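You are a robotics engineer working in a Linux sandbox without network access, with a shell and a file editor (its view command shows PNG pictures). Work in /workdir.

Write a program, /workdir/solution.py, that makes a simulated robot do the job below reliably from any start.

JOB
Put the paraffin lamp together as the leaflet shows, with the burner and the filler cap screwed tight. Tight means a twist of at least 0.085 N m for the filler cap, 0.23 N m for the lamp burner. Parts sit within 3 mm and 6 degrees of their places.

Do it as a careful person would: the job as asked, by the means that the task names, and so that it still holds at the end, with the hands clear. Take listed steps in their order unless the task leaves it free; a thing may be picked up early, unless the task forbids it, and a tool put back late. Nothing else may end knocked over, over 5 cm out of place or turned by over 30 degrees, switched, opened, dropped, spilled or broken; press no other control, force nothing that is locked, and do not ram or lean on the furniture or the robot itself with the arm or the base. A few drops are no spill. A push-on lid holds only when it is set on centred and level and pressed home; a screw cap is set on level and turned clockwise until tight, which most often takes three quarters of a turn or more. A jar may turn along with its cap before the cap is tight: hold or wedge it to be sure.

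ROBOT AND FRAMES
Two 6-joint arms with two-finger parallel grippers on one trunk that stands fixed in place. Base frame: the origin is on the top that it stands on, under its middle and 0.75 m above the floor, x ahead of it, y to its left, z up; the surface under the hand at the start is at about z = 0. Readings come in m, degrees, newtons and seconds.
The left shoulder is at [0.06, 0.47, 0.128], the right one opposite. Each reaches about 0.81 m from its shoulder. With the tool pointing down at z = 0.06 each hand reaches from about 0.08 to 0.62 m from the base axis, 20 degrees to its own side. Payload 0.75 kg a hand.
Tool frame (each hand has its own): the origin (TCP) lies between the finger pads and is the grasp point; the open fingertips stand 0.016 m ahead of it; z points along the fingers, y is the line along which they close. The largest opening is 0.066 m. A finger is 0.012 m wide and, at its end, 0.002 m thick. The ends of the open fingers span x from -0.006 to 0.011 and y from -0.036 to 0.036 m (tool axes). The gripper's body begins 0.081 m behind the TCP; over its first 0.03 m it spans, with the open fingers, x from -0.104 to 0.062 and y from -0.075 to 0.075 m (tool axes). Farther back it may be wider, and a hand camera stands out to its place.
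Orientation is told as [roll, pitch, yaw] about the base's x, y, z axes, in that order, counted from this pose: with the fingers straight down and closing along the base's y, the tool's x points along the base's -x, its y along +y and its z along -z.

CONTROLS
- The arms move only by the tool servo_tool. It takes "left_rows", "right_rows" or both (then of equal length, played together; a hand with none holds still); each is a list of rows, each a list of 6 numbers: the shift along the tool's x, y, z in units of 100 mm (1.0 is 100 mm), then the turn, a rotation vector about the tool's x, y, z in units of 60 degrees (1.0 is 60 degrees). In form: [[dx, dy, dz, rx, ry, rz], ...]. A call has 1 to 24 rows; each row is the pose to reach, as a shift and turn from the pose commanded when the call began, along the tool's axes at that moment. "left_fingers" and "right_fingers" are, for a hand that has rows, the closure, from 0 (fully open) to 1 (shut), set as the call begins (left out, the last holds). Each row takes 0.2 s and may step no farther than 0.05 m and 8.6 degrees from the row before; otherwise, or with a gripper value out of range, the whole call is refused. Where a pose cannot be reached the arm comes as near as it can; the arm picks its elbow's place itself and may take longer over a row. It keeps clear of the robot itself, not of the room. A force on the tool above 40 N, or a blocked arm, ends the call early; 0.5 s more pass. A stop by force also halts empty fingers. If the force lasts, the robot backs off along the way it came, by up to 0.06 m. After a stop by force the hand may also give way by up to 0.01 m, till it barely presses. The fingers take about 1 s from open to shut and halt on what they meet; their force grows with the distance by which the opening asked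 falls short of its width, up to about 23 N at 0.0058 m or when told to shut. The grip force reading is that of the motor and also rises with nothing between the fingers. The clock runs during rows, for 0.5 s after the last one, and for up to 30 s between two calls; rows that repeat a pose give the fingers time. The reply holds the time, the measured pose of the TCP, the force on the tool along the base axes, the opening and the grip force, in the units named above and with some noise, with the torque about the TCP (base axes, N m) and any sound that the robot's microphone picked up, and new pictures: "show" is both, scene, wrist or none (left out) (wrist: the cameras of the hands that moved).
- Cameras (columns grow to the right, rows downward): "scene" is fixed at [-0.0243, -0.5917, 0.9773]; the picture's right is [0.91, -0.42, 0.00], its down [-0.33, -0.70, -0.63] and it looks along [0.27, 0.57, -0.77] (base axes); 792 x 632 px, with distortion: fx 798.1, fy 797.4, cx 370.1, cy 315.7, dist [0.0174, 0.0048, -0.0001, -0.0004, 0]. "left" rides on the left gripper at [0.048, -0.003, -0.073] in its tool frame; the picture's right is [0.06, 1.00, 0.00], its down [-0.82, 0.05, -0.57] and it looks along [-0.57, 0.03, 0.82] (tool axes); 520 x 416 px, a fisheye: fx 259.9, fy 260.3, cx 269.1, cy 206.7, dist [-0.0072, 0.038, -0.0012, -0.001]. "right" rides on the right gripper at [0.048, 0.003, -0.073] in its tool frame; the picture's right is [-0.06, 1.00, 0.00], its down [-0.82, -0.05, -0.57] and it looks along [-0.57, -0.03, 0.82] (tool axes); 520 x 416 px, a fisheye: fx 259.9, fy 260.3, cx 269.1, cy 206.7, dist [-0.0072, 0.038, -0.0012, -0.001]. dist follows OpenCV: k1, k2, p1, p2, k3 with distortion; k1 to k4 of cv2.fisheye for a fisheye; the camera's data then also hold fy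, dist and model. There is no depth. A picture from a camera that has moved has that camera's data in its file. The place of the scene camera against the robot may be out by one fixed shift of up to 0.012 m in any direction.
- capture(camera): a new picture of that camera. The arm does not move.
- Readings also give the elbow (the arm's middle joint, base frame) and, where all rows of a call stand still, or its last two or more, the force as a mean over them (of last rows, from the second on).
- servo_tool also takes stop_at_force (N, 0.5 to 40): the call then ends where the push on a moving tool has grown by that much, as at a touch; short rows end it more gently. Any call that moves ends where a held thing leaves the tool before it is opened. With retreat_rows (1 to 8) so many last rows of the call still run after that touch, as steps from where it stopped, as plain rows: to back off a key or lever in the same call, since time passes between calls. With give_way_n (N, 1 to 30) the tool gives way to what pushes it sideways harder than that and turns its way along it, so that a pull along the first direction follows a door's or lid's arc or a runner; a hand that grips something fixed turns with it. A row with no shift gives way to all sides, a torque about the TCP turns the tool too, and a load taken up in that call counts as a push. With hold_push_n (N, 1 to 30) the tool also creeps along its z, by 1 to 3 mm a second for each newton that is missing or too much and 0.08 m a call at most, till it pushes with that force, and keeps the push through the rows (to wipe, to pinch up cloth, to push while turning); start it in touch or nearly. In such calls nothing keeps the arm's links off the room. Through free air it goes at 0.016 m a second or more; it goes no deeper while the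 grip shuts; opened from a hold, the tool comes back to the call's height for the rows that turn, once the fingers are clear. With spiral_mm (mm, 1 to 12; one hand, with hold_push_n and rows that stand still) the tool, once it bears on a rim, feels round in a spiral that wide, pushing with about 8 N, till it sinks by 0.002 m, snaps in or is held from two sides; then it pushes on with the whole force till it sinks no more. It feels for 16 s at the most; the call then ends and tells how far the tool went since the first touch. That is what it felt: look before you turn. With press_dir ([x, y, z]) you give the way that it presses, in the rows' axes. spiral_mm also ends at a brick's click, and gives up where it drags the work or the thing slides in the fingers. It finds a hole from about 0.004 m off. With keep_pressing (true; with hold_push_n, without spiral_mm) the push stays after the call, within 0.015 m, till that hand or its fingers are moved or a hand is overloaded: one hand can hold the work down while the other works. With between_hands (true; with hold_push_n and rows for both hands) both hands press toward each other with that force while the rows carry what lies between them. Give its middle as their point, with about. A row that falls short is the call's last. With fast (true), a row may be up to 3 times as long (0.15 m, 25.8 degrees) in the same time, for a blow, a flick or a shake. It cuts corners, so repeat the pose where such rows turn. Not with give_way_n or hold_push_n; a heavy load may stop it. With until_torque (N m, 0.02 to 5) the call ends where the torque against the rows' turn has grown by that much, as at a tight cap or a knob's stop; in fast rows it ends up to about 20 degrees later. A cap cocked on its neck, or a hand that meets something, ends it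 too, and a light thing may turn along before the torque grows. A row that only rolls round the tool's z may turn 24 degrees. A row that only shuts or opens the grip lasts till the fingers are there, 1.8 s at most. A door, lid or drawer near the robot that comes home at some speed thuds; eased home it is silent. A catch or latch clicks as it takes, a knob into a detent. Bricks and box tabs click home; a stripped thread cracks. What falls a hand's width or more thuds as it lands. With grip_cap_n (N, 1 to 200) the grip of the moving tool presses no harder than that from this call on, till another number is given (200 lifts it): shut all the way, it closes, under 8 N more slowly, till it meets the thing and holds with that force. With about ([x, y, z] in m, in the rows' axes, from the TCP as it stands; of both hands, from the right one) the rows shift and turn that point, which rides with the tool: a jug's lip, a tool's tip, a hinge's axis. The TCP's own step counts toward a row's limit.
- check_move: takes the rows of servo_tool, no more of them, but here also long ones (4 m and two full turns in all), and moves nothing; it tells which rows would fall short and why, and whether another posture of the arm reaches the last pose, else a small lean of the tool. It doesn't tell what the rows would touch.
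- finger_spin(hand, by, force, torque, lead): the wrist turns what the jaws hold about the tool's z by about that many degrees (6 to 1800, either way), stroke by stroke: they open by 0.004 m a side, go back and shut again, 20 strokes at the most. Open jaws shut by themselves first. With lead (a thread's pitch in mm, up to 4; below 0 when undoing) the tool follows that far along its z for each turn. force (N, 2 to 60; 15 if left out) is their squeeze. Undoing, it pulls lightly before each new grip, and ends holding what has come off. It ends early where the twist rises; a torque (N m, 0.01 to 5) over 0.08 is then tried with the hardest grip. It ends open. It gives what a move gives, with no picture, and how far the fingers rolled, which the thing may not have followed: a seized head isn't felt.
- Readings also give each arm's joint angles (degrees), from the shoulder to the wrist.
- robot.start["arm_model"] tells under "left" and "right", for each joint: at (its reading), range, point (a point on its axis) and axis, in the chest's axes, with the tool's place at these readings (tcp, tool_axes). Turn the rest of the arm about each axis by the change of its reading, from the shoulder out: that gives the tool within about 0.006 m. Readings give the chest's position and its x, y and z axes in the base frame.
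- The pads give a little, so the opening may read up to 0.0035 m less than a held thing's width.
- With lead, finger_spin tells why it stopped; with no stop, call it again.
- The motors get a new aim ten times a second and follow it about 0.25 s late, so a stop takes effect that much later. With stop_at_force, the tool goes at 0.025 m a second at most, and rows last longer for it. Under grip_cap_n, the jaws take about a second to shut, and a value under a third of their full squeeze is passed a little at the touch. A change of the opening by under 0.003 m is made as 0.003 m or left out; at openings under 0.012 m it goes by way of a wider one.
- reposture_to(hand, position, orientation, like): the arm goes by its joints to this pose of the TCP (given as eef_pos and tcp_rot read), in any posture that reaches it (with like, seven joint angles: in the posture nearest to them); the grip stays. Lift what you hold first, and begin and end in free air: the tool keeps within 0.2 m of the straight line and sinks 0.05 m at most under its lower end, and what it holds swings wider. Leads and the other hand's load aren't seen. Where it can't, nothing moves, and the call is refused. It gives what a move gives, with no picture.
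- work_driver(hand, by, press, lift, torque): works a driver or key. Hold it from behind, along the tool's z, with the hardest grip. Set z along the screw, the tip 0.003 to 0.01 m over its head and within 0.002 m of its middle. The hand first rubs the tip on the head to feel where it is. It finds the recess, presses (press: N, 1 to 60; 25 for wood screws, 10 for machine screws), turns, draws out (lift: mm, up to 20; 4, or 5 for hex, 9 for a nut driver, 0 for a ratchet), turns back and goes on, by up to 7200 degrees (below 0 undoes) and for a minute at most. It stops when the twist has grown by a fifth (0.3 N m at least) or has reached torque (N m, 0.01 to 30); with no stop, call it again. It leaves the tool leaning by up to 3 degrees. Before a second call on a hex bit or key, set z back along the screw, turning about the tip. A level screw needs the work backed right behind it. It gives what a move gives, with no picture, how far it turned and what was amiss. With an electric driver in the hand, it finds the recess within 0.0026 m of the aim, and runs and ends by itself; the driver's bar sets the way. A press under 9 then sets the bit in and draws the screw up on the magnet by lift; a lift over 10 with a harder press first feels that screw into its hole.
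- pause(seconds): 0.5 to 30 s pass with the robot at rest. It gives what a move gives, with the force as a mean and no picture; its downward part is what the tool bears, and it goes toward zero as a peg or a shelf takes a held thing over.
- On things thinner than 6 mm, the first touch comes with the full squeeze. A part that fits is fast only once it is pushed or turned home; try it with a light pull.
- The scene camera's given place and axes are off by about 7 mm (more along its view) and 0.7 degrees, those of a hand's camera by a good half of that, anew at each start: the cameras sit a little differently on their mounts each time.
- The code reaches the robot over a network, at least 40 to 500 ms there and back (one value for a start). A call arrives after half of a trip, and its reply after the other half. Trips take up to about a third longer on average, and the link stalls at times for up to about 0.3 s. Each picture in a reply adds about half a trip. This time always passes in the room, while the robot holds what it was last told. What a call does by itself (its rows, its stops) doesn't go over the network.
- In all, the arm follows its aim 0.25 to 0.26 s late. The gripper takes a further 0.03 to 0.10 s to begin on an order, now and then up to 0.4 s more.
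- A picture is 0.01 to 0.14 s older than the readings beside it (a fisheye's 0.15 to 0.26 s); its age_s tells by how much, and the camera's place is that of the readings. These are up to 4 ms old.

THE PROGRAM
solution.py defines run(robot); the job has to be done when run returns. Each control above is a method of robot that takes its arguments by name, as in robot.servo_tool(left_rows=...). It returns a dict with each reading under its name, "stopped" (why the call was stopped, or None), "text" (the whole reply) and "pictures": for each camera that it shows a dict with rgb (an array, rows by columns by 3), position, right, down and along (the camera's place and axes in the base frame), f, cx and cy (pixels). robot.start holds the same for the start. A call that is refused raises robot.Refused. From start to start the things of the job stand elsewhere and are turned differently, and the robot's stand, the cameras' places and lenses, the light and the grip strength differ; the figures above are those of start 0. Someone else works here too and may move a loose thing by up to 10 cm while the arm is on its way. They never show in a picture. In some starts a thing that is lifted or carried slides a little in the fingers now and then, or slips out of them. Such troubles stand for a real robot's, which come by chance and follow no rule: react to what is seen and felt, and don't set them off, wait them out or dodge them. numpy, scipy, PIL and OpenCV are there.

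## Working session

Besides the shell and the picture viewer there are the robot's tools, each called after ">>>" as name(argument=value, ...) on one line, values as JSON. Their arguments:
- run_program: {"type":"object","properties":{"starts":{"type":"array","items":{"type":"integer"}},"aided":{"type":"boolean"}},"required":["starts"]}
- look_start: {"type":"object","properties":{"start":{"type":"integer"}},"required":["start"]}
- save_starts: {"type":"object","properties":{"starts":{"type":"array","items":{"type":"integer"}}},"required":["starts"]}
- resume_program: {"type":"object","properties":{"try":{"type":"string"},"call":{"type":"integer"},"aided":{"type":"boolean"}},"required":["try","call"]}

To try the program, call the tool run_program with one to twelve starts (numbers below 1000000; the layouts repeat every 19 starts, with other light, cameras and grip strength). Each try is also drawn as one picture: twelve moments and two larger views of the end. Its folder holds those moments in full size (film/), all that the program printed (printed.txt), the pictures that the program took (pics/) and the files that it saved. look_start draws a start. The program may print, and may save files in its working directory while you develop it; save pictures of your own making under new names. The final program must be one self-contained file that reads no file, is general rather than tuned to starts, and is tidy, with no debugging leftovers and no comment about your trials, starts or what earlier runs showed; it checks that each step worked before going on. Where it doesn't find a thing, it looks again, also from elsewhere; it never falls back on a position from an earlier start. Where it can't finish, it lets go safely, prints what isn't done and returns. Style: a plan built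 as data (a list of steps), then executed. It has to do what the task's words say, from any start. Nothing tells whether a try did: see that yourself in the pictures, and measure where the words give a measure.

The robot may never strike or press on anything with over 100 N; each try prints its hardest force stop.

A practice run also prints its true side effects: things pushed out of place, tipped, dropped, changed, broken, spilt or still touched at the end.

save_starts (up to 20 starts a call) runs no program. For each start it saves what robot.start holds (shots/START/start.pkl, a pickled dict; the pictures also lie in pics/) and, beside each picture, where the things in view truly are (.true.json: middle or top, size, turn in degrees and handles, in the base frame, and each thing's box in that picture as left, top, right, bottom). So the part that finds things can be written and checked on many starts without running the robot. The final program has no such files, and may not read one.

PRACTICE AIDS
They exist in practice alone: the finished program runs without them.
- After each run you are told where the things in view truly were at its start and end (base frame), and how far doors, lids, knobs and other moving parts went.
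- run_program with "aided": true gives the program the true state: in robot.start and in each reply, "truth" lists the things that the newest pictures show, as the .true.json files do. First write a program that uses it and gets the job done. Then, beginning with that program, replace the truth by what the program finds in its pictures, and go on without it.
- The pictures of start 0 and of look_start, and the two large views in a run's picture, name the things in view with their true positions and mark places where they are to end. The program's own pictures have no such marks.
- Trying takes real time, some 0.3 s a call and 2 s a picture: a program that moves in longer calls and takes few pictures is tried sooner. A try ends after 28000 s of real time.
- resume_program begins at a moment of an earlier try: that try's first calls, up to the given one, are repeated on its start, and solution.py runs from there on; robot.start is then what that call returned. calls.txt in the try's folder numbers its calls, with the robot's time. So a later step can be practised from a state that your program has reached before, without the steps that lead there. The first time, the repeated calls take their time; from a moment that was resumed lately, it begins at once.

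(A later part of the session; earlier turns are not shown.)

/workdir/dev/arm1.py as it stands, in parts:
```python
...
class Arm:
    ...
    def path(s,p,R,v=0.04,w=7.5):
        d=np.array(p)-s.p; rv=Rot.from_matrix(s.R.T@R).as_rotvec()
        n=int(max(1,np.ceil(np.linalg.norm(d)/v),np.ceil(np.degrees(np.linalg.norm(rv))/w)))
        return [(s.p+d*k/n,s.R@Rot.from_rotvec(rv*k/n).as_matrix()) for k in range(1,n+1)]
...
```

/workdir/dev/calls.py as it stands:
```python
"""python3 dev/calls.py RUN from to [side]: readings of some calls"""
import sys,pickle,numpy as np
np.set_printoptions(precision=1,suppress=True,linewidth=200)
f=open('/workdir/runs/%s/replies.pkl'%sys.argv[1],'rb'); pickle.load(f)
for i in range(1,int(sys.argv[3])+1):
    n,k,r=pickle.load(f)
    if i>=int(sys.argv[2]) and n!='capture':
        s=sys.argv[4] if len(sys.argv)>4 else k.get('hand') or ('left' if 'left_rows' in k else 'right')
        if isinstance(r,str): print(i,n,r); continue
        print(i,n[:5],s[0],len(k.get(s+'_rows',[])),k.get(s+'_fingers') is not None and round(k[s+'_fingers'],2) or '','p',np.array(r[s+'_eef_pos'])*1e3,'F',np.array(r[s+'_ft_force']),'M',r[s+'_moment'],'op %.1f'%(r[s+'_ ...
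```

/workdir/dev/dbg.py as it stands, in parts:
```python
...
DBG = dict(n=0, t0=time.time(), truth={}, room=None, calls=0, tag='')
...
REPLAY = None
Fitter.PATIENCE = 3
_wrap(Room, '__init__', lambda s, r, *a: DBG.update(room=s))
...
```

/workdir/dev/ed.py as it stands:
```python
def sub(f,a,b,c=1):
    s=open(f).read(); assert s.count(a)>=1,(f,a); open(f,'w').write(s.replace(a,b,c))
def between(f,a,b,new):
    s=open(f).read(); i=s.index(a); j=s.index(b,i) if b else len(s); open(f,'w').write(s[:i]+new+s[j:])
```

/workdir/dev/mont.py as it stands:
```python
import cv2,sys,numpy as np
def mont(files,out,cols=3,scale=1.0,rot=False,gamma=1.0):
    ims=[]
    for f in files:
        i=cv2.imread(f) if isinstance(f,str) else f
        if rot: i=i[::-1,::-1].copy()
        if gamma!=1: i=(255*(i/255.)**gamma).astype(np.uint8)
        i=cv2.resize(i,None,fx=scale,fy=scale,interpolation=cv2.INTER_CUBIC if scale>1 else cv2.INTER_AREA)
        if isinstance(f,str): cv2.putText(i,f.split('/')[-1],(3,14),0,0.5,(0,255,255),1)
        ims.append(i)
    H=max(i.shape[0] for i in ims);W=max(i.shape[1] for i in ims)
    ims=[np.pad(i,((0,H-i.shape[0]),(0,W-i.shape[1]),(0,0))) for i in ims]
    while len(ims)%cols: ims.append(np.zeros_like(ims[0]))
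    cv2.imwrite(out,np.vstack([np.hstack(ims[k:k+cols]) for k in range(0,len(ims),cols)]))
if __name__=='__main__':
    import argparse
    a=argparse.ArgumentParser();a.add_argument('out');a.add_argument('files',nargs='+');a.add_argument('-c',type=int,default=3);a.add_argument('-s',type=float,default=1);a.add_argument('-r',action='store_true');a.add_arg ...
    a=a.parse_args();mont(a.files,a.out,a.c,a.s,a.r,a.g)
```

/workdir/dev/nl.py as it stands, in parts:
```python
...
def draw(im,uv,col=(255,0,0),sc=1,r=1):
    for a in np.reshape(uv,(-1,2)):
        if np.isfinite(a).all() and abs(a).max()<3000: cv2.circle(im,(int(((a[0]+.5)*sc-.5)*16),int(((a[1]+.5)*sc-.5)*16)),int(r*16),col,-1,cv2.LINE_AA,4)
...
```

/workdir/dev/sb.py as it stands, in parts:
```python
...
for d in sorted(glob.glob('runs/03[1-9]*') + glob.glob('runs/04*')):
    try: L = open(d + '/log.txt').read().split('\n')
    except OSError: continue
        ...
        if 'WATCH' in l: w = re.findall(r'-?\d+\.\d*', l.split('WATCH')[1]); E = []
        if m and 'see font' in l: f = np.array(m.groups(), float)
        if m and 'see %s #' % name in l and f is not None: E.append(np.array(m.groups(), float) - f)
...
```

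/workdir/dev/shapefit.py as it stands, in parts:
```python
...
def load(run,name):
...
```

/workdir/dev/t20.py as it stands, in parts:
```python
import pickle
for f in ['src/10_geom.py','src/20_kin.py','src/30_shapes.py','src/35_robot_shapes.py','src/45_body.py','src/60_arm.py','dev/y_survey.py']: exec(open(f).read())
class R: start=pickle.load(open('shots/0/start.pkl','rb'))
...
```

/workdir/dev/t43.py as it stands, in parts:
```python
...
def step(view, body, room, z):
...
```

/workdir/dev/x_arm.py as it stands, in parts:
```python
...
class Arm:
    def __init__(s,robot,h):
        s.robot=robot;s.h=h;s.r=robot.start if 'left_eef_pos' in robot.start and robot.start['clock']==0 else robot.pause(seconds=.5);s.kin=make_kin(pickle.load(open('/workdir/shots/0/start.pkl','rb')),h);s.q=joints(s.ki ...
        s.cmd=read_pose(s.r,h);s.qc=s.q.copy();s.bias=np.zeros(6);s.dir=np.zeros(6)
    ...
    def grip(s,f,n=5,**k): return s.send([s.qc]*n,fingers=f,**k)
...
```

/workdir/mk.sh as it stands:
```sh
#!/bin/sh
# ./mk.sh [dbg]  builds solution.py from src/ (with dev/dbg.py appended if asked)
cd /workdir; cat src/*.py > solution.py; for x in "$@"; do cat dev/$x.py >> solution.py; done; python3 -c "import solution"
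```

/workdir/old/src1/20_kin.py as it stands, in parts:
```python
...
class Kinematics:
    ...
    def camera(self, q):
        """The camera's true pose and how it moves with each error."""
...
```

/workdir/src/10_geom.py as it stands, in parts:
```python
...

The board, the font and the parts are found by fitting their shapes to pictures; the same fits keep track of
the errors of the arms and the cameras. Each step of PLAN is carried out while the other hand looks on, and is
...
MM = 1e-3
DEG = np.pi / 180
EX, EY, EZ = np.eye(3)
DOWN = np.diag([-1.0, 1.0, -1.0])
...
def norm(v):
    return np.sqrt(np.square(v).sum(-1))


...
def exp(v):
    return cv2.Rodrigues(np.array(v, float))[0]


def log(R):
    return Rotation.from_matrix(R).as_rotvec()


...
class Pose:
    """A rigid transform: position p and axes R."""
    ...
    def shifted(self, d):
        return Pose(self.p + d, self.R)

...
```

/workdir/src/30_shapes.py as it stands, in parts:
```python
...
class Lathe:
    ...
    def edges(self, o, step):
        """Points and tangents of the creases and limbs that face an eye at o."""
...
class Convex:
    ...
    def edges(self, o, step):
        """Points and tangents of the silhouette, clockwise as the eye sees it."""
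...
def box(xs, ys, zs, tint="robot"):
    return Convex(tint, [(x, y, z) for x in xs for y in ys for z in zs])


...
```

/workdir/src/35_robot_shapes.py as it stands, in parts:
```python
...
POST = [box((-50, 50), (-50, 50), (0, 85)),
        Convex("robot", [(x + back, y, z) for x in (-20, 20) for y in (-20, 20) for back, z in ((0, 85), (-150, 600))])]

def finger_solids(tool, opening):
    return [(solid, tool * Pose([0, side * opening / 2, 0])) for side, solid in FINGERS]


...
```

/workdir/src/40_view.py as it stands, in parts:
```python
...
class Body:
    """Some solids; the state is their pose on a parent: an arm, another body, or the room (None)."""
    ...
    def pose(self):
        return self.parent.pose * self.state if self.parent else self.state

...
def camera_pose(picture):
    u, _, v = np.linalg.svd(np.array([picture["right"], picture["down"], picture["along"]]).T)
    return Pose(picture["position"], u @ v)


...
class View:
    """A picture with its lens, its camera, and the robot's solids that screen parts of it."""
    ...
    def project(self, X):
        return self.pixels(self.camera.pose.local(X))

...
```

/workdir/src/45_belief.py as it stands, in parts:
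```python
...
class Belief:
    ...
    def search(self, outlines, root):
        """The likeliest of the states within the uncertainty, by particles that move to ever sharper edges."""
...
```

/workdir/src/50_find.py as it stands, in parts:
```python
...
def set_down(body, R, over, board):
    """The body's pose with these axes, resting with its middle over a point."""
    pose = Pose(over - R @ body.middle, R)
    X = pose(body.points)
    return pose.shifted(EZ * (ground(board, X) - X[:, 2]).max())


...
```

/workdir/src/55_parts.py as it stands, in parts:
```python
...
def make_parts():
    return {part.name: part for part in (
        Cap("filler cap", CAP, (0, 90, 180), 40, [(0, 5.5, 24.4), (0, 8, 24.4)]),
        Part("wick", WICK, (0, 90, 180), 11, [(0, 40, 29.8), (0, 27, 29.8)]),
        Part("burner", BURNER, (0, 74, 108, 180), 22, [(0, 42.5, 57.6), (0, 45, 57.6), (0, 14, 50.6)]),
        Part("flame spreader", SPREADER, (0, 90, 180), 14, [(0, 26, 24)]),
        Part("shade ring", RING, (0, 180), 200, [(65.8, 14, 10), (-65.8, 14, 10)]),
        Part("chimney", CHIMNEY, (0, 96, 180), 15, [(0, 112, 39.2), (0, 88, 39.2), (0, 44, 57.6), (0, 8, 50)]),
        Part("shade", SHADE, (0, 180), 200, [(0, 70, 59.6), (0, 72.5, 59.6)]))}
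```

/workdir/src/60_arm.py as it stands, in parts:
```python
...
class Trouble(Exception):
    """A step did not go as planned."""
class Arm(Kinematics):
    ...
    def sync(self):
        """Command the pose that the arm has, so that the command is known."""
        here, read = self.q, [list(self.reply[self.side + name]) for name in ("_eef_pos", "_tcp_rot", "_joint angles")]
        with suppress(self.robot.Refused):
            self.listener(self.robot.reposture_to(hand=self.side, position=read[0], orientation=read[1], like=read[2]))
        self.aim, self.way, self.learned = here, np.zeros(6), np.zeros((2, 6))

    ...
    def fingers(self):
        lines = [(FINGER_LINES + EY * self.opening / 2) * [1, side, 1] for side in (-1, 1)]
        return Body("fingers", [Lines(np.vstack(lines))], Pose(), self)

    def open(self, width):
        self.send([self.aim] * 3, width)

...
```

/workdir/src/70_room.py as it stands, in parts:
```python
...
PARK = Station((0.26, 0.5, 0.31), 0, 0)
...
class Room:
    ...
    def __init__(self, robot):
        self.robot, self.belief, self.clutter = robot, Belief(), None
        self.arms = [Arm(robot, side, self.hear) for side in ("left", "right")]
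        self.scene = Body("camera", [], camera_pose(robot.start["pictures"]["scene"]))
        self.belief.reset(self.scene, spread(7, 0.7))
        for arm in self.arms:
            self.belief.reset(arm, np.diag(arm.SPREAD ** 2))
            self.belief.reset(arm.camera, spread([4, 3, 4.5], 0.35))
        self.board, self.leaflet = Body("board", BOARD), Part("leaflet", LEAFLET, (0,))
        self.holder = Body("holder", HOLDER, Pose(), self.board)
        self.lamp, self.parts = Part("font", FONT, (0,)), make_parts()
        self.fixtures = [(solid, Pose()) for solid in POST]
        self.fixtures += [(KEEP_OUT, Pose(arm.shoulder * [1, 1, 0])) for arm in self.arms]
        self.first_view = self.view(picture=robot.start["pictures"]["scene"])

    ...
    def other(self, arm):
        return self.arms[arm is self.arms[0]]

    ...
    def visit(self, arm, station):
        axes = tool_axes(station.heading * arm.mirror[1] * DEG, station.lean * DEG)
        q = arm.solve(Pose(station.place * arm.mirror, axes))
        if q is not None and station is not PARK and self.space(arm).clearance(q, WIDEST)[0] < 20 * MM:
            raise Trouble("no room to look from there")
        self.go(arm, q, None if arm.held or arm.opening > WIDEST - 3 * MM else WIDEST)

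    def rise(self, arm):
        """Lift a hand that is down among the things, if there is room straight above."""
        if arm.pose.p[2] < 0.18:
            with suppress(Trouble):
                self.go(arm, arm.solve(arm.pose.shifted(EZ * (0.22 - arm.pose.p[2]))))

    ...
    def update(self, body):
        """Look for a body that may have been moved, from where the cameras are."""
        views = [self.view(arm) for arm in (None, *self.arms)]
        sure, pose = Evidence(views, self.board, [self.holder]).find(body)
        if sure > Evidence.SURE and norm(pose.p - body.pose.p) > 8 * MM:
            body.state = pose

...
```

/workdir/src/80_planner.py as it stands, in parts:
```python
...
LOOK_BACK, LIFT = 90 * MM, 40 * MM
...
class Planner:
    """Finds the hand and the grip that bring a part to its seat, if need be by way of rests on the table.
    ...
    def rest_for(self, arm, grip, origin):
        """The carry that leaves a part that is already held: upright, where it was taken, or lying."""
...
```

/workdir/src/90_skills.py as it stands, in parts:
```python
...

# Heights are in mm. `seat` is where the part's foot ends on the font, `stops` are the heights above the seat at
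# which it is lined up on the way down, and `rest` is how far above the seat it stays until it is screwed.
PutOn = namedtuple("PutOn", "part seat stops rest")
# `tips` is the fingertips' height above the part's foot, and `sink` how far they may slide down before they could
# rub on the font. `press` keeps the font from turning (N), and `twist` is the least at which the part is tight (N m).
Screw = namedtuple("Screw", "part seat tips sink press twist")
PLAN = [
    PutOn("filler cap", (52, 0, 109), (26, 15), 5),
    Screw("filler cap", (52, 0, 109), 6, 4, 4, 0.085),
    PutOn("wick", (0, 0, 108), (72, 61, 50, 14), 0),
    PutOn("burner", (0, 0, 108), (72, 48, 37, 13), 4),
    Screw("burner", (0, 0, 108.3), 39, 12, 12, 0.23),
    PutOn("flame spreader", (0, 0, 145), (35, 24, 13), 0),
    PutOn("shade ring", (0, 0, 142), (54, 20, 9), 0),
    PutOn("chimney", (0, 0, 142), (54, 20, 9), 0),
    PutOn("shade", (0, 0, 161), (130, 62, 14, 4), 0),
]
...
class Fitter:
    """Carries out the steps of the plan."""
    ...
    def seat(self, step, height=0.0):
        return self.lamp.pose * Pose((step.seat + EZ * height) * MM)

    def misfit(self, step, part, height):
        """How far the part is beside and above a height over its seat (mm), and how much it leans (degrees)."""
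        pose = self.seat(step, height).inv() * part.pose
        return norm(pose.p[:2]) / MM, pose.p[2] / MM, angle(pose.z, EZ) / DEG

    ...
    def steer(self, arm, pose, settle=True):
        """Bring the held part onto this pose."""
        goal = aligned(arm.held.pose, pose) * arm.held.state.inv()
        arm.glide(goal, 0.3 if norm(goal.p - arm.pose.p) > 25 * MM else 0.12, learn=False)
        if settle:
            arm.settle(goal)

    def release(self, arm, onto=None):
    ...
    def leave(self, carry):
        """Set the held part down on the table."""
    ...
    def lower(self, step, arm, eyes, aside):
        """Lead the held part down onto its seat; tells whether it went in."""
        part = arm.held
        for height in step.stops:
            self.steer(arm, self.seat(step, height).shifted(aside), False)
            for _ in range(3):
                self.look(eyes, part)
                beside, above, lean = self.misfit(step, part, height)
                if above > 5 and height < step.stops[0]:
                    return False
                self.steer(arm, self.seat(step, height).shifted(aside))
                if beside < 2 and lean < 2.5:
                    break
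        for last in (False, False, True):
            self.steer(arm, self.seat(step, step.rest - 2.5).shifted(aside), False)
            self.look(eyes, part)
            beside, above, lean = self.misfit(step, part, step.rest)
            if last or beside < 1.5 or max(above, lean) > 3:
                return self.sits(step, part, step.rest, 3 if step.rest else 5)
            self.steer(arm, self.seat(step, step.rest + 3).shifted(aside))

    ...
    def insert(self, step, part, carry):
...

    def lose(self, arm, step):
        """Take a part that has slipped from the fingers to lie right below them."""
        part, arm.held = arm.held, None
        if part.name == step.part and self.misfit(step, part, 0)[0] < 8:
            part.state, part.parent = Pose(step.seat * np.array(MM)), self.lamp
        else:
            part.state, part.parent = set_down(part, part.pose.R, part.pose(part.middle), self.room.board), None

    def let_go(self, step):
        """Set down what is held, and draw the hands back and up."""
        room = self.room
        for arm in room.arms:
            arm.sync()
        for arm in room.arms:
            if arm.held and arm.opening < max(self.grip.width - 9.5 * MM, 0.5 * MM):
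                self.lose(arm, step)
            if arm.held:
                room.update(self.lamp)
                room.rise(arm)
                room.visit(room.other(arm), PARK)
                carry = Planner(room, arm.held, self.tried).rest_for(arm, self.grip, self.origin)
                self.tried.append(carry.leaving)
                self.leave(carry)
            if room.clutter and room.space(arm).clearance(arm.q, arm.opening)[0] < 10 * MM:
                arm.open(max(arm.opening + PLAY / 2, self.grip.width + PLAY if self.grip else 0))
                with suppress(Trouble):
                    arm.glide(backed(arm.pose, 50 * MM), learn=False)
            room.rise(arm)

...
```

```bash
cd /workdir && ls runs/037_start55/ov | head; python3 - <<'E'
import cv2, numpy as np, glob
f=lambda p: cv2.resize(cv2.imread(glob.glob(p)[0]),(650,520))
cv2.imwrite('tmp/v.jpg',np.vstack([np.hstack([f('runs/037_start55/ov/003*'),f('runs/037_start55/ov/004*')]),np.hstack([f('runs/037_start55/ov/005*'),f('runs/037_start74/ov/006*')])]))
E
python3 dev/calls.py 037_start55 28 32 | cut -c1-260;  python3 dev/calls.py 037_start55 68 86 | cut -c1-200
```

```text
001_survey.jpg
002_survey.jpg
003_chimney.jpg
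004_chimney.jpg
005_chimney.jpg
006_chimney.jpg
007_chimney.jpg
008_chimney.jpg
28 servo l 21 0.23 p [357.6 336.4 386.4] F [-6.   3.6 -6.7] M [0.11, 0.23, -0.01] op 51.0 0.1
29 servo l 21 0.23 p [281.9 115.6 504.5] F [-2.2  5.9 -8.3] M [0.17, 0.16, 0.02] op 51.0 0.1
30 servo l 21 0.23 p [ 33.9  12.6 636.9] F [  1.6   9.1 -11.3] M [0.22, -0.01, 0.09] op 51.0 0.1
31 servo l 21 0.23 p [-73.2  31.4 684.1] F [  4.1   9.2 -12.5] M [0.22, -0.03, 0.1] op 51.0 0.0
32 reposture_to it found no way there; nothing moved
69 servo l 13  p [ 16.8 115.6  28.6] F [-1.6 -0.4  3.1] M [-0.05, -0.17, 0.02] op 51.0 0.1
70 servo l 4  p [ 16.8 115.8  27.8] F [-5.2 -5.8 -3.8] M [-0.02, -0.22, 0.04] op 51.0 0.0
71 servo l 3  p [ 17.5 117.4  26.3] F [-3.9 -6.2 -2.6] M [0.01, -0.24, 0.07] op 51.1 0.3
72 servo l 3  p [ 19.5 122.5  27. ] F [-2.  -5.4 -4. ] M [-0.03, 0.2, -0.14] op 51.1 0.2
73 servo l 3  p [ 19.3 124.1  23.8] F [-4.6 -5.7 -3.5] M [0.01, -0.2, 0.04] op 51.1 0.1
74 servo l 2  p [ 19.7 124.8  23.8] F [-3.1 -6.  -2.9] M [-0.01, -0.07, -0.03] op 51.1 0.1
75 servo l 2  p [ 19.8 125.1  23.4] F [-2.3 -1.3  2.5] M [-0.05, -0.14, 0.09] op 51.1 0.1
76 servo l 2  p [ 21.2 126.2  24.2] F [1.4 0.3 2.3] M [-0.09, 0.17, -0.14] op 51.1 0.2
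77 servo l 7 1.0 p [ 21.  126.5  24. ] F [ 0.7 -0.3  3.5] M [-0.08, 0.09, -0.07] op 38.4 13.0
78 servo l 13  p [ 17.4 120.6  63.8] F [ 0.8  0.8 -6.9] M [-0.08, 0.25, -0.19] op 37.8 15.3
80 repos l 0  p [ 17.4 121.   63.6] F [-0.8 -0.1  2.7] M [0.05, -0.17, 0.1] op 37.8 15.2
81 repos r 0  p [ 262.8 -494.6  308.4] F [ 0.4 -1.   2. ] M [-0.01, -0.06, -0.01] op 66.0 0.0
85 servo l 16  p [ 12.6 111.6 137.7] F [0.9 1.2 0.9] M [-0.07, 0.13, -0.14] op 15.3 0.0
86 repos l 0  p [ 12.5 112.  137.2] F [-0.2 -0.2  2.8] M [0.01, -0.08, 0.02] op 0.0 2.3
```

View /workdir/tmp/v.jpg

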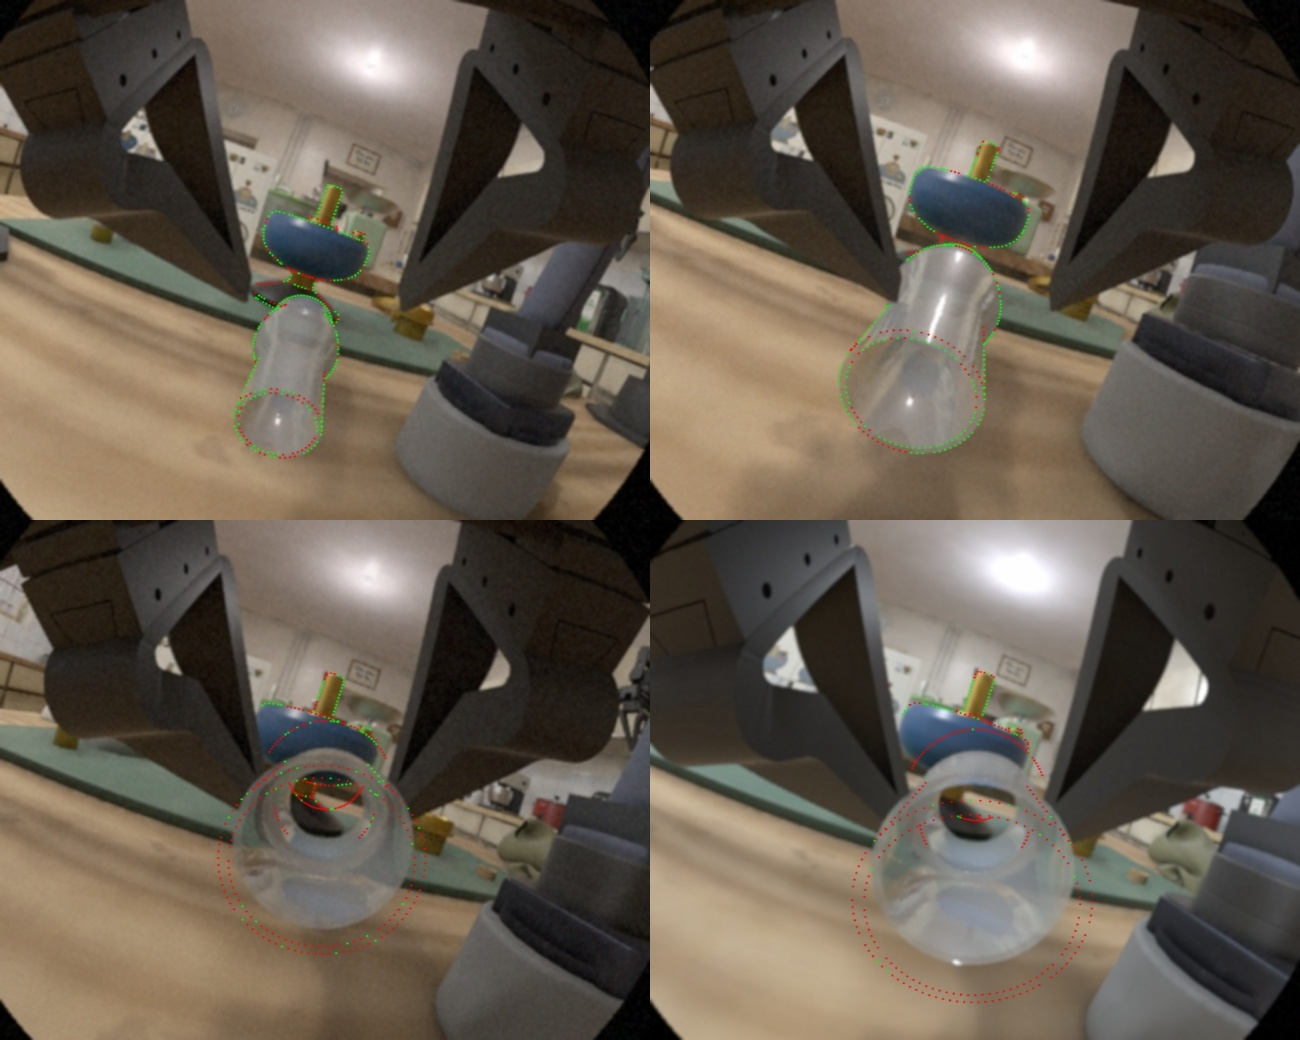

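```bash
cd /workdir && cat > dev/lifts.py <<'E'
"""python3 dev/lifts.py part RUN..: grips with a lean, and what the look after the lift found"""
import sys, re, glob
for d in [x for a in sys.argv[2:] for x in sorted(glob.glob('runs/' + a + '*'))]:
    try: L = [l for l in open(d + '/log.txt') if 'see font' not in l]
    except OSError: continue
    for i, l in enumerate(L):
        m = re.search(r'CARRY %s (\w+) grip z (\d+) beta (\S+)' % sys.argv[1], l)
        if m and abs(int(m.group(3))) > 30:
            for j in range(i + 1, min(i + 9, len(L) - 1)):
                if 'CARRY' in L[j]: break
                if ' shut ' in L[j]:
                    s = re.search(r'sup.*', L[j + 1])
                    print(d[5:], *m.groups(), L[j].split()[-2][:4], L[j].split()[-1], re.sub(' +', ' ', s.group(0)).split('yaw')[0] if s else L[j + 1][:60]); break
E
python3 dev/lifts.py chimney 02 03
```

```text
023_start2 left 112 56 38.1 12.9 sup 0.56 moved [-0.5 -0.4 -6.8] 3.5 terr [-2.6 2.5 0.6] tilt 92/91 
025_start5 right 8 101 49.0 14.5 sup 0.51 moved [-1.1 0.5 0.1] 0.5 terr [ 1.1 -1.8 2.9] tilt 97/97 
025_start5 right 112 56 39.4 14.2 sup 0.77 moved [ 0.9 -0.4 -1.5] 0.8 terr [-0.3 0.1 2.3] tilt 96/96 
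028_start17 left 112 -45 39.5 16.3 sup 0.73 moved [-0.3 -0.6 0.3] 0.3 terr [-2.1 1.2 -1.2] tilt 96/96 
029_start10 right 8 90 49.4 12.8 sup 0.50 moved [-0.9 -0.2 0.6] 0.5 terr [ 0.1 -2.4 1.8] tilt 96/96 
029_start10 right 112 56 39.5 13.6 sup 0.74 moved [ 0.6 -0.4 1.1] 0.1 terr [-0.2 -1.1 0.5] tilt 95/96 
031_start17 left 112 -45 39.6 12.4 sup 0.74 moved [ 0.2 -0.5 -0.4] 0.5 terr [-3.1 1.7 -1.7] tilt 96/96 
032_start17 left 112 -45 39.6 12.1 sup 0.71 moved [-0.4 -0.1 -0.2] 0.4 terr [-2.5 1.7 -1.2] tilt 96/96 
034_start21 left 112 56 38.1 12.6 sup 0.62 moved [-0.2 -1.3 -0. ] 0.8 terr [-1.5 3.6 -0.4] tilt 96/96 
034_start36 left 112 -45 39.6 15.3 sup 0.70 moved [-0.7 0.2 0.4] 0.2 terr [-4.6 -0.4 -1.5] tilt 96/96 
035_start24 right 8 101 49.4 12.2 sup 0.50 moved [ 0.1 -0.1 0.4] 0.3 terr [1.8 0.7 0.9] tilt 96/96 
035_start24 right 112 56 39.5 13.7 sup 0.75 moved [ 0.6 0.3 -5.5] 2.9 terr [ 0.2 0.3 -0.4] tilt 93/93 
035_start29 right 8 90 49.0 13.2 sup 0.61 moved [-0.7 0.6 0.1] 0.8 terr [1.1 1.8 1.8] tilt 96/96 
035_start29 right 112 56 39.4 13.3 sup 0.78 moved [ 1.8 -0.3 -1.1] 1.2 terr [ 0.6 -0.3 0.9] tilt 95/96 
037_start40 left 112 56 38.0 13.8 sup 0.68 moved [ 0.3 0.4 -0.5] 0.3 terr [-1.2 2.7 0.6] tilt 96/96 
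037_start43 right 8 101 49.8 13.3 sup 0.51 moved [ 0.4 -0.7 0.7] 0.7 terr [ 0.1 -2. 1.4] tilt 96/96 
037_start43 right 112 56 39.5 13.8 sup 0.77 moved [ 1.4 -0.3 0.2] 1.3 terr [-0.6 -0.2 0.3] tilt 95/96 
037_start55 left 88 -45 38.4 13.0 sup 0.26 moved [0. 0. 0.] 0.0 terr [-13.8 5.4 6.2] tilt 97/87 
037_start74 left 88 -45 38.5 12.2 sup 0.22 moved [0. 0. 0.] 0.0 terr [-13.2 5.6 3.9] tilt 96/88 
```

```bash
cd /workdir && grep -h "CARRY chimney" runs/03*/log.txt | grep -c "grip z 88"; cat > dev/head.py <<'E'
from nl import *
f=open('/workdir/runs/037_start55/replies.pkl','rb'); st=pickle.load(f)
p=st['pictures']['scene']; v=View(p,Body('c',[],camera_pose(p)))
im=np.ascontiguousarray(p['rgb'][...,::-1])
for s in POST+[box((-230,-50),(-100,100),(480,640))]: draw(im,v.project(s.edges(v.camera.pose.p,.004)[0]),(0,255,0))
cv2.imwrite('/workdir/tmp/v.jpg',cv2.resize(im[300:,:500],None,fx=1.6,fy=1.6))
R=[pickle.load(f) for _ in range(31)]
a=R[29][2]; T=Pose(a['left_eef_pos'],Rotation.from_euler('xyz',a['left_tcp_rot'],degrees=True).as_matrix()@DOWN)
for i in (0,6,8,12,20):
    r=np.array(R[30][1]['left_rows'][i]); U=T*Pose(r[:3]/10,exp(r[3:]*60*DEG)); print(i,U.p*1e3,'z',U.z,'x',U.R[:,0])
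E
python3 dev/head.py
```

```text
5
0 [ 20.26  13.15 643.07] z [ 0.01 -1.    0.07] x [-0.94 -0.03 -0.33]
6 [-60.63  27.83 679.45] z [-0.17 -0.96  0.21] x [-0.97  0.13 -0.19]
8 [-86.67  36.97 691.27] z [-0.23 -0.94  0.26] x [-0.97  0.19 -0.14]
12 [-136.27   61.31  714.29] z [-0.33 -0.88  0.35] x [-0.94  0.33 -0.06]
20 [-242.3    72.51  679.56] z [-0.51 -0.81  0.31] x [-0.83  0.55  0.08]
```

View /workdir/tmp/v.jpg

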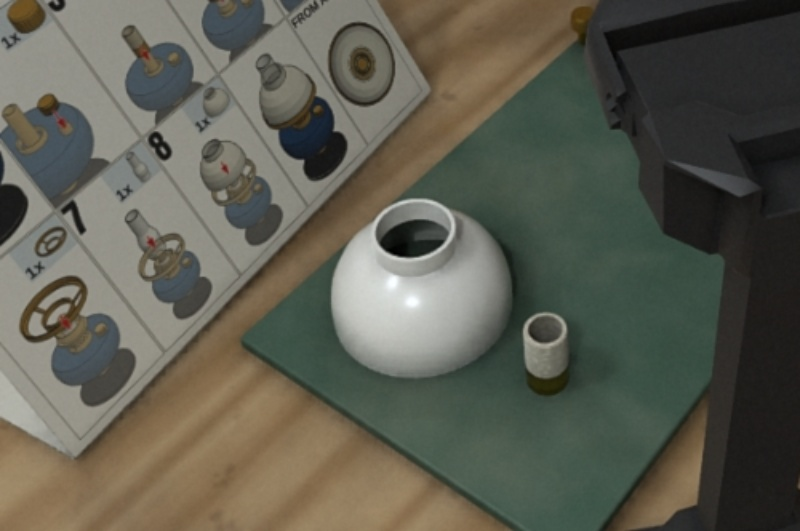

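```bash
cd /workdir && grep "CARRY chimney.*grip z 88" runs/03*/log.txt | cut -c1-130; grep -v "see font" runs/037_start27/log.txt | grep -B9 -A3 -m1 "fingers missed" | sed 's/terr//; s/^\[[0-9]* /[/; s/  */ /g' | cut -c1-170;  grep -v "see font\|settled" runs/037_start74/log.txt | grep -B7 -A2 -m1 "ring isn't" | sed 's/terr//; s/^\[[0-9]* /[/; s/  */ /g' | cut -c1-170; grep -v "see font\|settled" runs/037_start50/log.txt | grep -B3 -A1 -m1 "shade isn't" | sed 's/terr//; s/^\[[0-9]* /[/; s/  */ /g' | cut -c1-170; grep -v "see font\|settled" runs/037_start61/log.txt | grep -B3 -A1 -m1 "has moved" | sed 's/terr//; s/^\[[0-9]* /[/; s/  */ /g' | cut -c1-170
```

```text
runs/030_start14/log.txt:[712 c570 1047s] CARRY chimney left grip z 88 beta 11 cost 0.0+0.0 to seat q [ 46.9 -19.1 133.5   0.2  55
runs/036_start19/log.txt:[966 c573 1219s] CARRY chimney left grip z 88 beta 11 cost 0.0+0.0 to seat q [ 61.7 -37.3 148.4  -1.7  59
runs/036_start33/log.txt:[981 c594 1228s] CARRY chimney left grip z 88 beta 11 cost 0.0+0.0 to seat q [ 46.9 -19.2 133.4   0.2  55
runs/037_start55/log.txt:[246 c60 214s] CARRY chimney left grip z 88 beta -45 cost 1.0+0.6 to rest [220. 260.  12.] [0. 0. 1.] q [
runs/037_start74/log.txt:[241 c70 252s] CARRY chimney left grip z 88 beta -45 cost 1.0+0.6 to rest [220. 260.  12.] [0. 0. 1.] q [
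[c298 556s] see wick #30 sup 0.57 moved [-0.2 0.8 0.3] 1.6 [ 0.1 -0.8 0.4] tilt 2/0 yaw 67.0
[c298 556s] misfit at 0 [0.4 0.3 1.6] [-0.3 0.3]
[c298 556s] JOINED wick ([0.289, 0.041, 0.147], 0, 67.0) ([0.289, 0.041, 0.095], 0, -91.0)
[c304 577s] plan burner
[c304 577s] CARRY burner right grip z 42 beta 34 cost 0.1+0.3 to seat q [41.9 40.3 62.3 -3.1 64.5 27.8] [65.3 18.6 81.3 1.5 47.5 -7.2]
[c308 591s] see burner #31 sup 0.51 moved [ 0.3 -0.3 -0.2] 1.2 [0.9 0.1 0.1] tilt 20/20 yaw 22.0
[c310 595s] see burner #32 sup 0.47 moved [-0.1 -0.2 0.4] 0.2 [ 0.8 -0.1 0.5] tilt 21/20 yaw 22.0
[c312 598s] settled [ 0.4 -0.4 1.5] 0.4
[c313 601s] shut right 62.5 20.8
burner: the fingers missed the burner
[c313 601s] LET GO
[c342 682s] LOCATED board [320.7 43.9 0.1] [9.4 8.5 8.1 9.2 8.9 7.7 9.3 8.9 9.4 9.3 8.9 8.6 9.2 8.9 8.7 8.9 8.8 8.5] mem 321
 leaflet [625. 325.2 133.1] [-2.7 4.3 0.1] tilt 1/0 yaw -80.0
[c748 1550s] misfit at 20 [1.5 1.1 0.4] [-1.4 0. ]
[c759 1561s] see shade ring #93 sup 0.50 moved [0.3 0.7 0.9] 1.6 [-1.4 -1.5 1. ] tilt 2/1 yaw -40.0
[c759 1561s] misfit at 9 [ 0.4 -0.5 1.4] [-0.4 -0. ]
[c764 1568s] see shade ring #94 sup 0.48 moved [1.9 0.3 9.8] 8.0 [-0.6 -1. 0.4] tilt 8/8 yaw -40.0
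[c764 1568s] misfit at 0 [1.4 5. 8.3] [-1.3 0.5]
[c764 1568s] misfit at 0 [1.4 5. 8.3] [-1.3 0.5]
[c767 1574s] see shade ring #95 sup 0.14 moved [0. 0. 0.] 0.0 [ 1.6 -1.9 20.9] tilt 9/13 yaw -40.0
shade ring: the shade ring isn't where it should be
[c767 1574s] LET GO
[c774 1586s] route right 4
[c644 1164s] CARRY shade left grip z 70 beta 34 cost 0.4+0.4 to seat q [ 42.5 -13.4 138.6 -33.8 32.6 67.8] [61.6 1.3 89.3 1.3 55.4 6.6]
[c647 1174s] see shade #77 sup 0.82 moved [-1. 0.4 0.2] 0.5 [1. 0.8 0.6] tilt 0/0 yaw -180.0
[c650 1182s] see shade #78 sup 0.11 moved [0. 0. 0.] 0.0 [ 56.9 -40.2 0.6] tilt 0/0 yaw -180.0
shade: the shade isn't where it should be
[c650 1182s] LET GO
[c29 81s] CARRY filler cap left grip z 6 beta 146 cost 1.1+2.1 to rest [113. 240. 12.4] [1. 0. 0.] q [ 75.2 18.1 116.3 -0.5 79.7 0.5] [116.6 13.5 141.6 -49.9 70.3 161. ]
[c29 81s] route left 4
[c33 134s] see filler cap #2 sup 0.65 moved [-0.2 -0.3 -0.9] 0.3 [-1.9 -1.4 -0.5] tilt 180/180 yaw -43.0
filler cap: the filler cap has moved
[c35 139s] LET GO
```

```bash
cd /workdir && python3 - <<'E'
import sys; sys.path.insert(0,'dev')
from ed import sub, between
sub('src/55_parts.py','(0, 88, 39.2)','(0, 100, 39.2)')
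sub('src/35_robot_shapes.py','''

def finger_solids''','''HEAD = box((-260, -40), (-110, 110), (500, 1000))


def finger_solids''')
sub('src/70_room.py','self.fixtures = [(solid, Pose()) for solid in POST]','self.fixtures = [(solid, Pose()) for solid in (*POST, HEAD)]')
f='src/90_skills.py'
between(f,'    def lose(self, arm, step):','            if room.clutter and room.space','''    def holds(self, arm, step):
        """Tell whether the arm still has its part; one that has slipped out is taken to lie below the fingers."""
        part = arm.held
        if part and arm.opening < max(self.grip.width - 9.5 * MM, 0.5 * MM):
            if part.name == step.part and self.misfit(step, part, 0)[0] < 8:
                part.state, part.parent = Pose(step.seat * np.array(MM)), self.lamp
            else:
                part.state, part.parent = set_down(part, part.pose.R, part.pose(part.middle), self.room.board), None
            arm.held = None
        return arm.held is not None

    def let_go(self, step):
        """Set down what is held, straight back if it was only just lifted, and draw the hands back and up."""
        room = self.room
        for arm in room.arms:
            arm.sync()
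        for arm in room.arms:
            if self.holds(arm, step):
                if self.origin.p[2] < 0.08 and norm(arm.held.pose.p - self.origin.p - EZ * LIFT) < 10 * MM:
                    self.steer(arm, self.origin.shifted(EZ * 2 * MM), False)
                    self.release(arm)
                else:
                    room.update(self.lamp)
                    room.rise(arm)
            if self.holds(arm, step):
                room.visit(room.other(arm), PARK)
                carry = Planner(room, arm.held, self.tried).rest_for(arm, self.grip, self.origin)
                self.tried.append(carry.leaving)
                self.leave(carry)
''')
between(f,'# Heights are in mm.','# `tips` is','''# Heights are in mm. `seat` is where the part's foot ends on the font, `stops` are the heights above the seat at
# which it is lined up on the way down, `aim` is the height to which the hand then leads it, and `rest` is how
# far above the seat it stays until it is screwed.
PutOn = namedtuple("PutOn", "part seat stops aim rest")
''')
for a,b in (('(26, 15), 5)','(26, 15), 2.5, 5)'),('50, 14), 0)','50, 14), -2.5, 0)'),('37, 13), 4)','37, 13), 1.5, 4)'),('24, 13), 0)','24, 13), -2.5, 0)'),
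  ('"shade ring", (0, 0, 142), (54, 20, 9), 0)','"shade ring", (0, 0, 142), (54, 20, 9), 0.5, 0)'),('"chimney", (0, 0, 142), (54, 20, 9), 0)','"chimney", (0, 0, 142), (54, 20, 9), -2.5, 0)'),('14, 4), 0)','14, 4), -2.5, 0)'),
  ('self.seat(step, step.rest - 2.5)','self.seat(step, step.aim)'),('3 if step.rest else 5)','3 if step.rest else 6)')): sub(f,a,b)
import cv2, numpy as np, glob
g=lambda p: cv2.imread(glob.glob(p)[0])
cv2.imwrite('tmp/v.jpg',g('runs/037_start27/ov/032*'))
E
sed -n 22,30p src/35_robot_shapes.py | cut -c1-80; grep -v "see font" runs/037_start27/log.txt | grep -A17 -m1 "fingers missed" | grep -v "^     [lfsc]" | sed 's/terr//; s/^\[[0-9]* /[/; s/  */ /g' | cut -c1-150; python3 dev/calls.py 037_start27 309 316 | cut -c1-150
```

```text
POST = [box((-50, 50), (-50, 50), (0, 85)),
        Convex("robot", [(x + back, y, z) for x in (-20, 20) for y in (-20, 20) 
HEAD = box((-260, -40), (-110, 110), (500, 1000))


def finger_solids(tool, opening):
    return [(solid, tool * Pose([0, side * opening / 2, 0])) for side, solid in 


burner: the fingers missed the burner
[c313 601s] LET GO
[c342 682s] LOCATED board [320.7 43.9 0.1] [9.4 8.5 8.1 9.2 8.9 7.7 9.3 8.9 9.4 9.3 8.9 8.6 9.2 8.9 8.7 8.9 8.8 8.5] mem 321
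 burner [489.4 -86.2 32.3] [0.7 0.8 0.3] tilt 22/20 yaw 23.0
[c343 682s] plan burner
[c343 682s] CARRY burner right grip z 42 beta 34 cost 0.2+0.4 to seat q [ 35.6 38.3 67.9 17.7 59.6 -13.5] [ 72.6 21.5 76.6 -23.5 55.9 40. ]
[c347 702s] see burner #34 sup 0.59 moved [ 0.8 -0.4 -0.5] 1.6 [0.9 0.5 0. ] tilt 20/20 yaw 23.0
[c349 707s] see burner #35 sup 0.53 moved [-0. -0.5 0.4] 0.2 [0.9 0.1 0.4] tilt 20/20 yaw 23.0
[c350 709s] settled [-0. -0. -0.8] 0.1
[c351 711s] shut right 57.9 18.2
[c353 714s] see burner #36 sup 0.50 moved [-1.3 -1.1 -0.8] 0.4 [ 1.6 -0. -0. ] tilt 20/20 yaw 23.0
[c353 714s] route right 4
309 servo r 16  p [489.1 -95.6  83.8] F [2.1 1.9 3.7] M [-0.15, 0.16, -0.07] op 66.0 0.0
311 servo r 7  p [495.4 -90.7  61.6] F [0.4 0.5 3.4] M [-0.07, 0.2, -0.04] op 66.0 0.1
312 servo r 2  p [494.2 -91.8  57.8] F [2.7 1.9 3.5] M [0.03, -0.18, -0.01] op 66.0 0.1
313 servo r 7 1.0 p [494.2 -92.3  57.3] F [4.6 4.5 7.7] M [-0.23, 0.06, 0.03] op 62.5 20.8
314 repos l 0  p [260.9 493.2 310.5] F [0.4 0.4 2.7] M [-0.06, 0.0, 0.0] op 66.0 0.1
315 repos r 0  p [494.1 -92.1  57.4] F [-1.8 -0.4  6.8] M [-0.04, 0.03, -0.02] op 62.5 20.2
316 servo r 3  p [494.4 -93.1  55.9] F [ 0.4 -0.9  4.9] M [-0.01, 0.0, -0.02] op 66.0 0.0
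```

View /workdir/tmp/v.jpg

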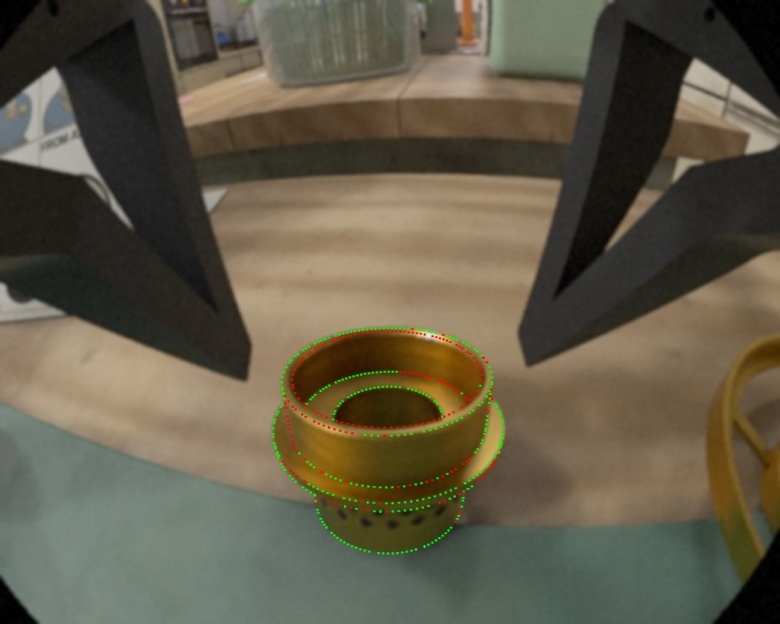

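```bash
cd /workdir && sed -i 's/def holds(self, arm, step)/def still_has(self, arm, step)/; s/self\.holds(arm, step)/self.still_has(arm, step)/' src/90_skills.py && cat > dev/inj.py <<'E'
_see2 = Fitter.see; INJ = set()
def see2(s, views, body, shift, turn):
    if 'up' not in DBG: DBG['up'] = DBG['truth']['lamp chimney']['tilt'] < 45
    if DBG['up'] and isinstance(body.parent, Arm) and body.name not in INJ:
        INJ.add(body.name); raise Trouble('injected')
    _see2(s, views, body, shift, turn)
Fitter.see = see2
E
sed -i 's/^Fitter.PATIENCE = 3/Fitter.PATIENCE = 4/' dev/dbg.py; awk 'length>120{print FILENAME": "FNR": "length}' src/*.py; ./mk.sh dbg inj
```

```text
(no output)
```

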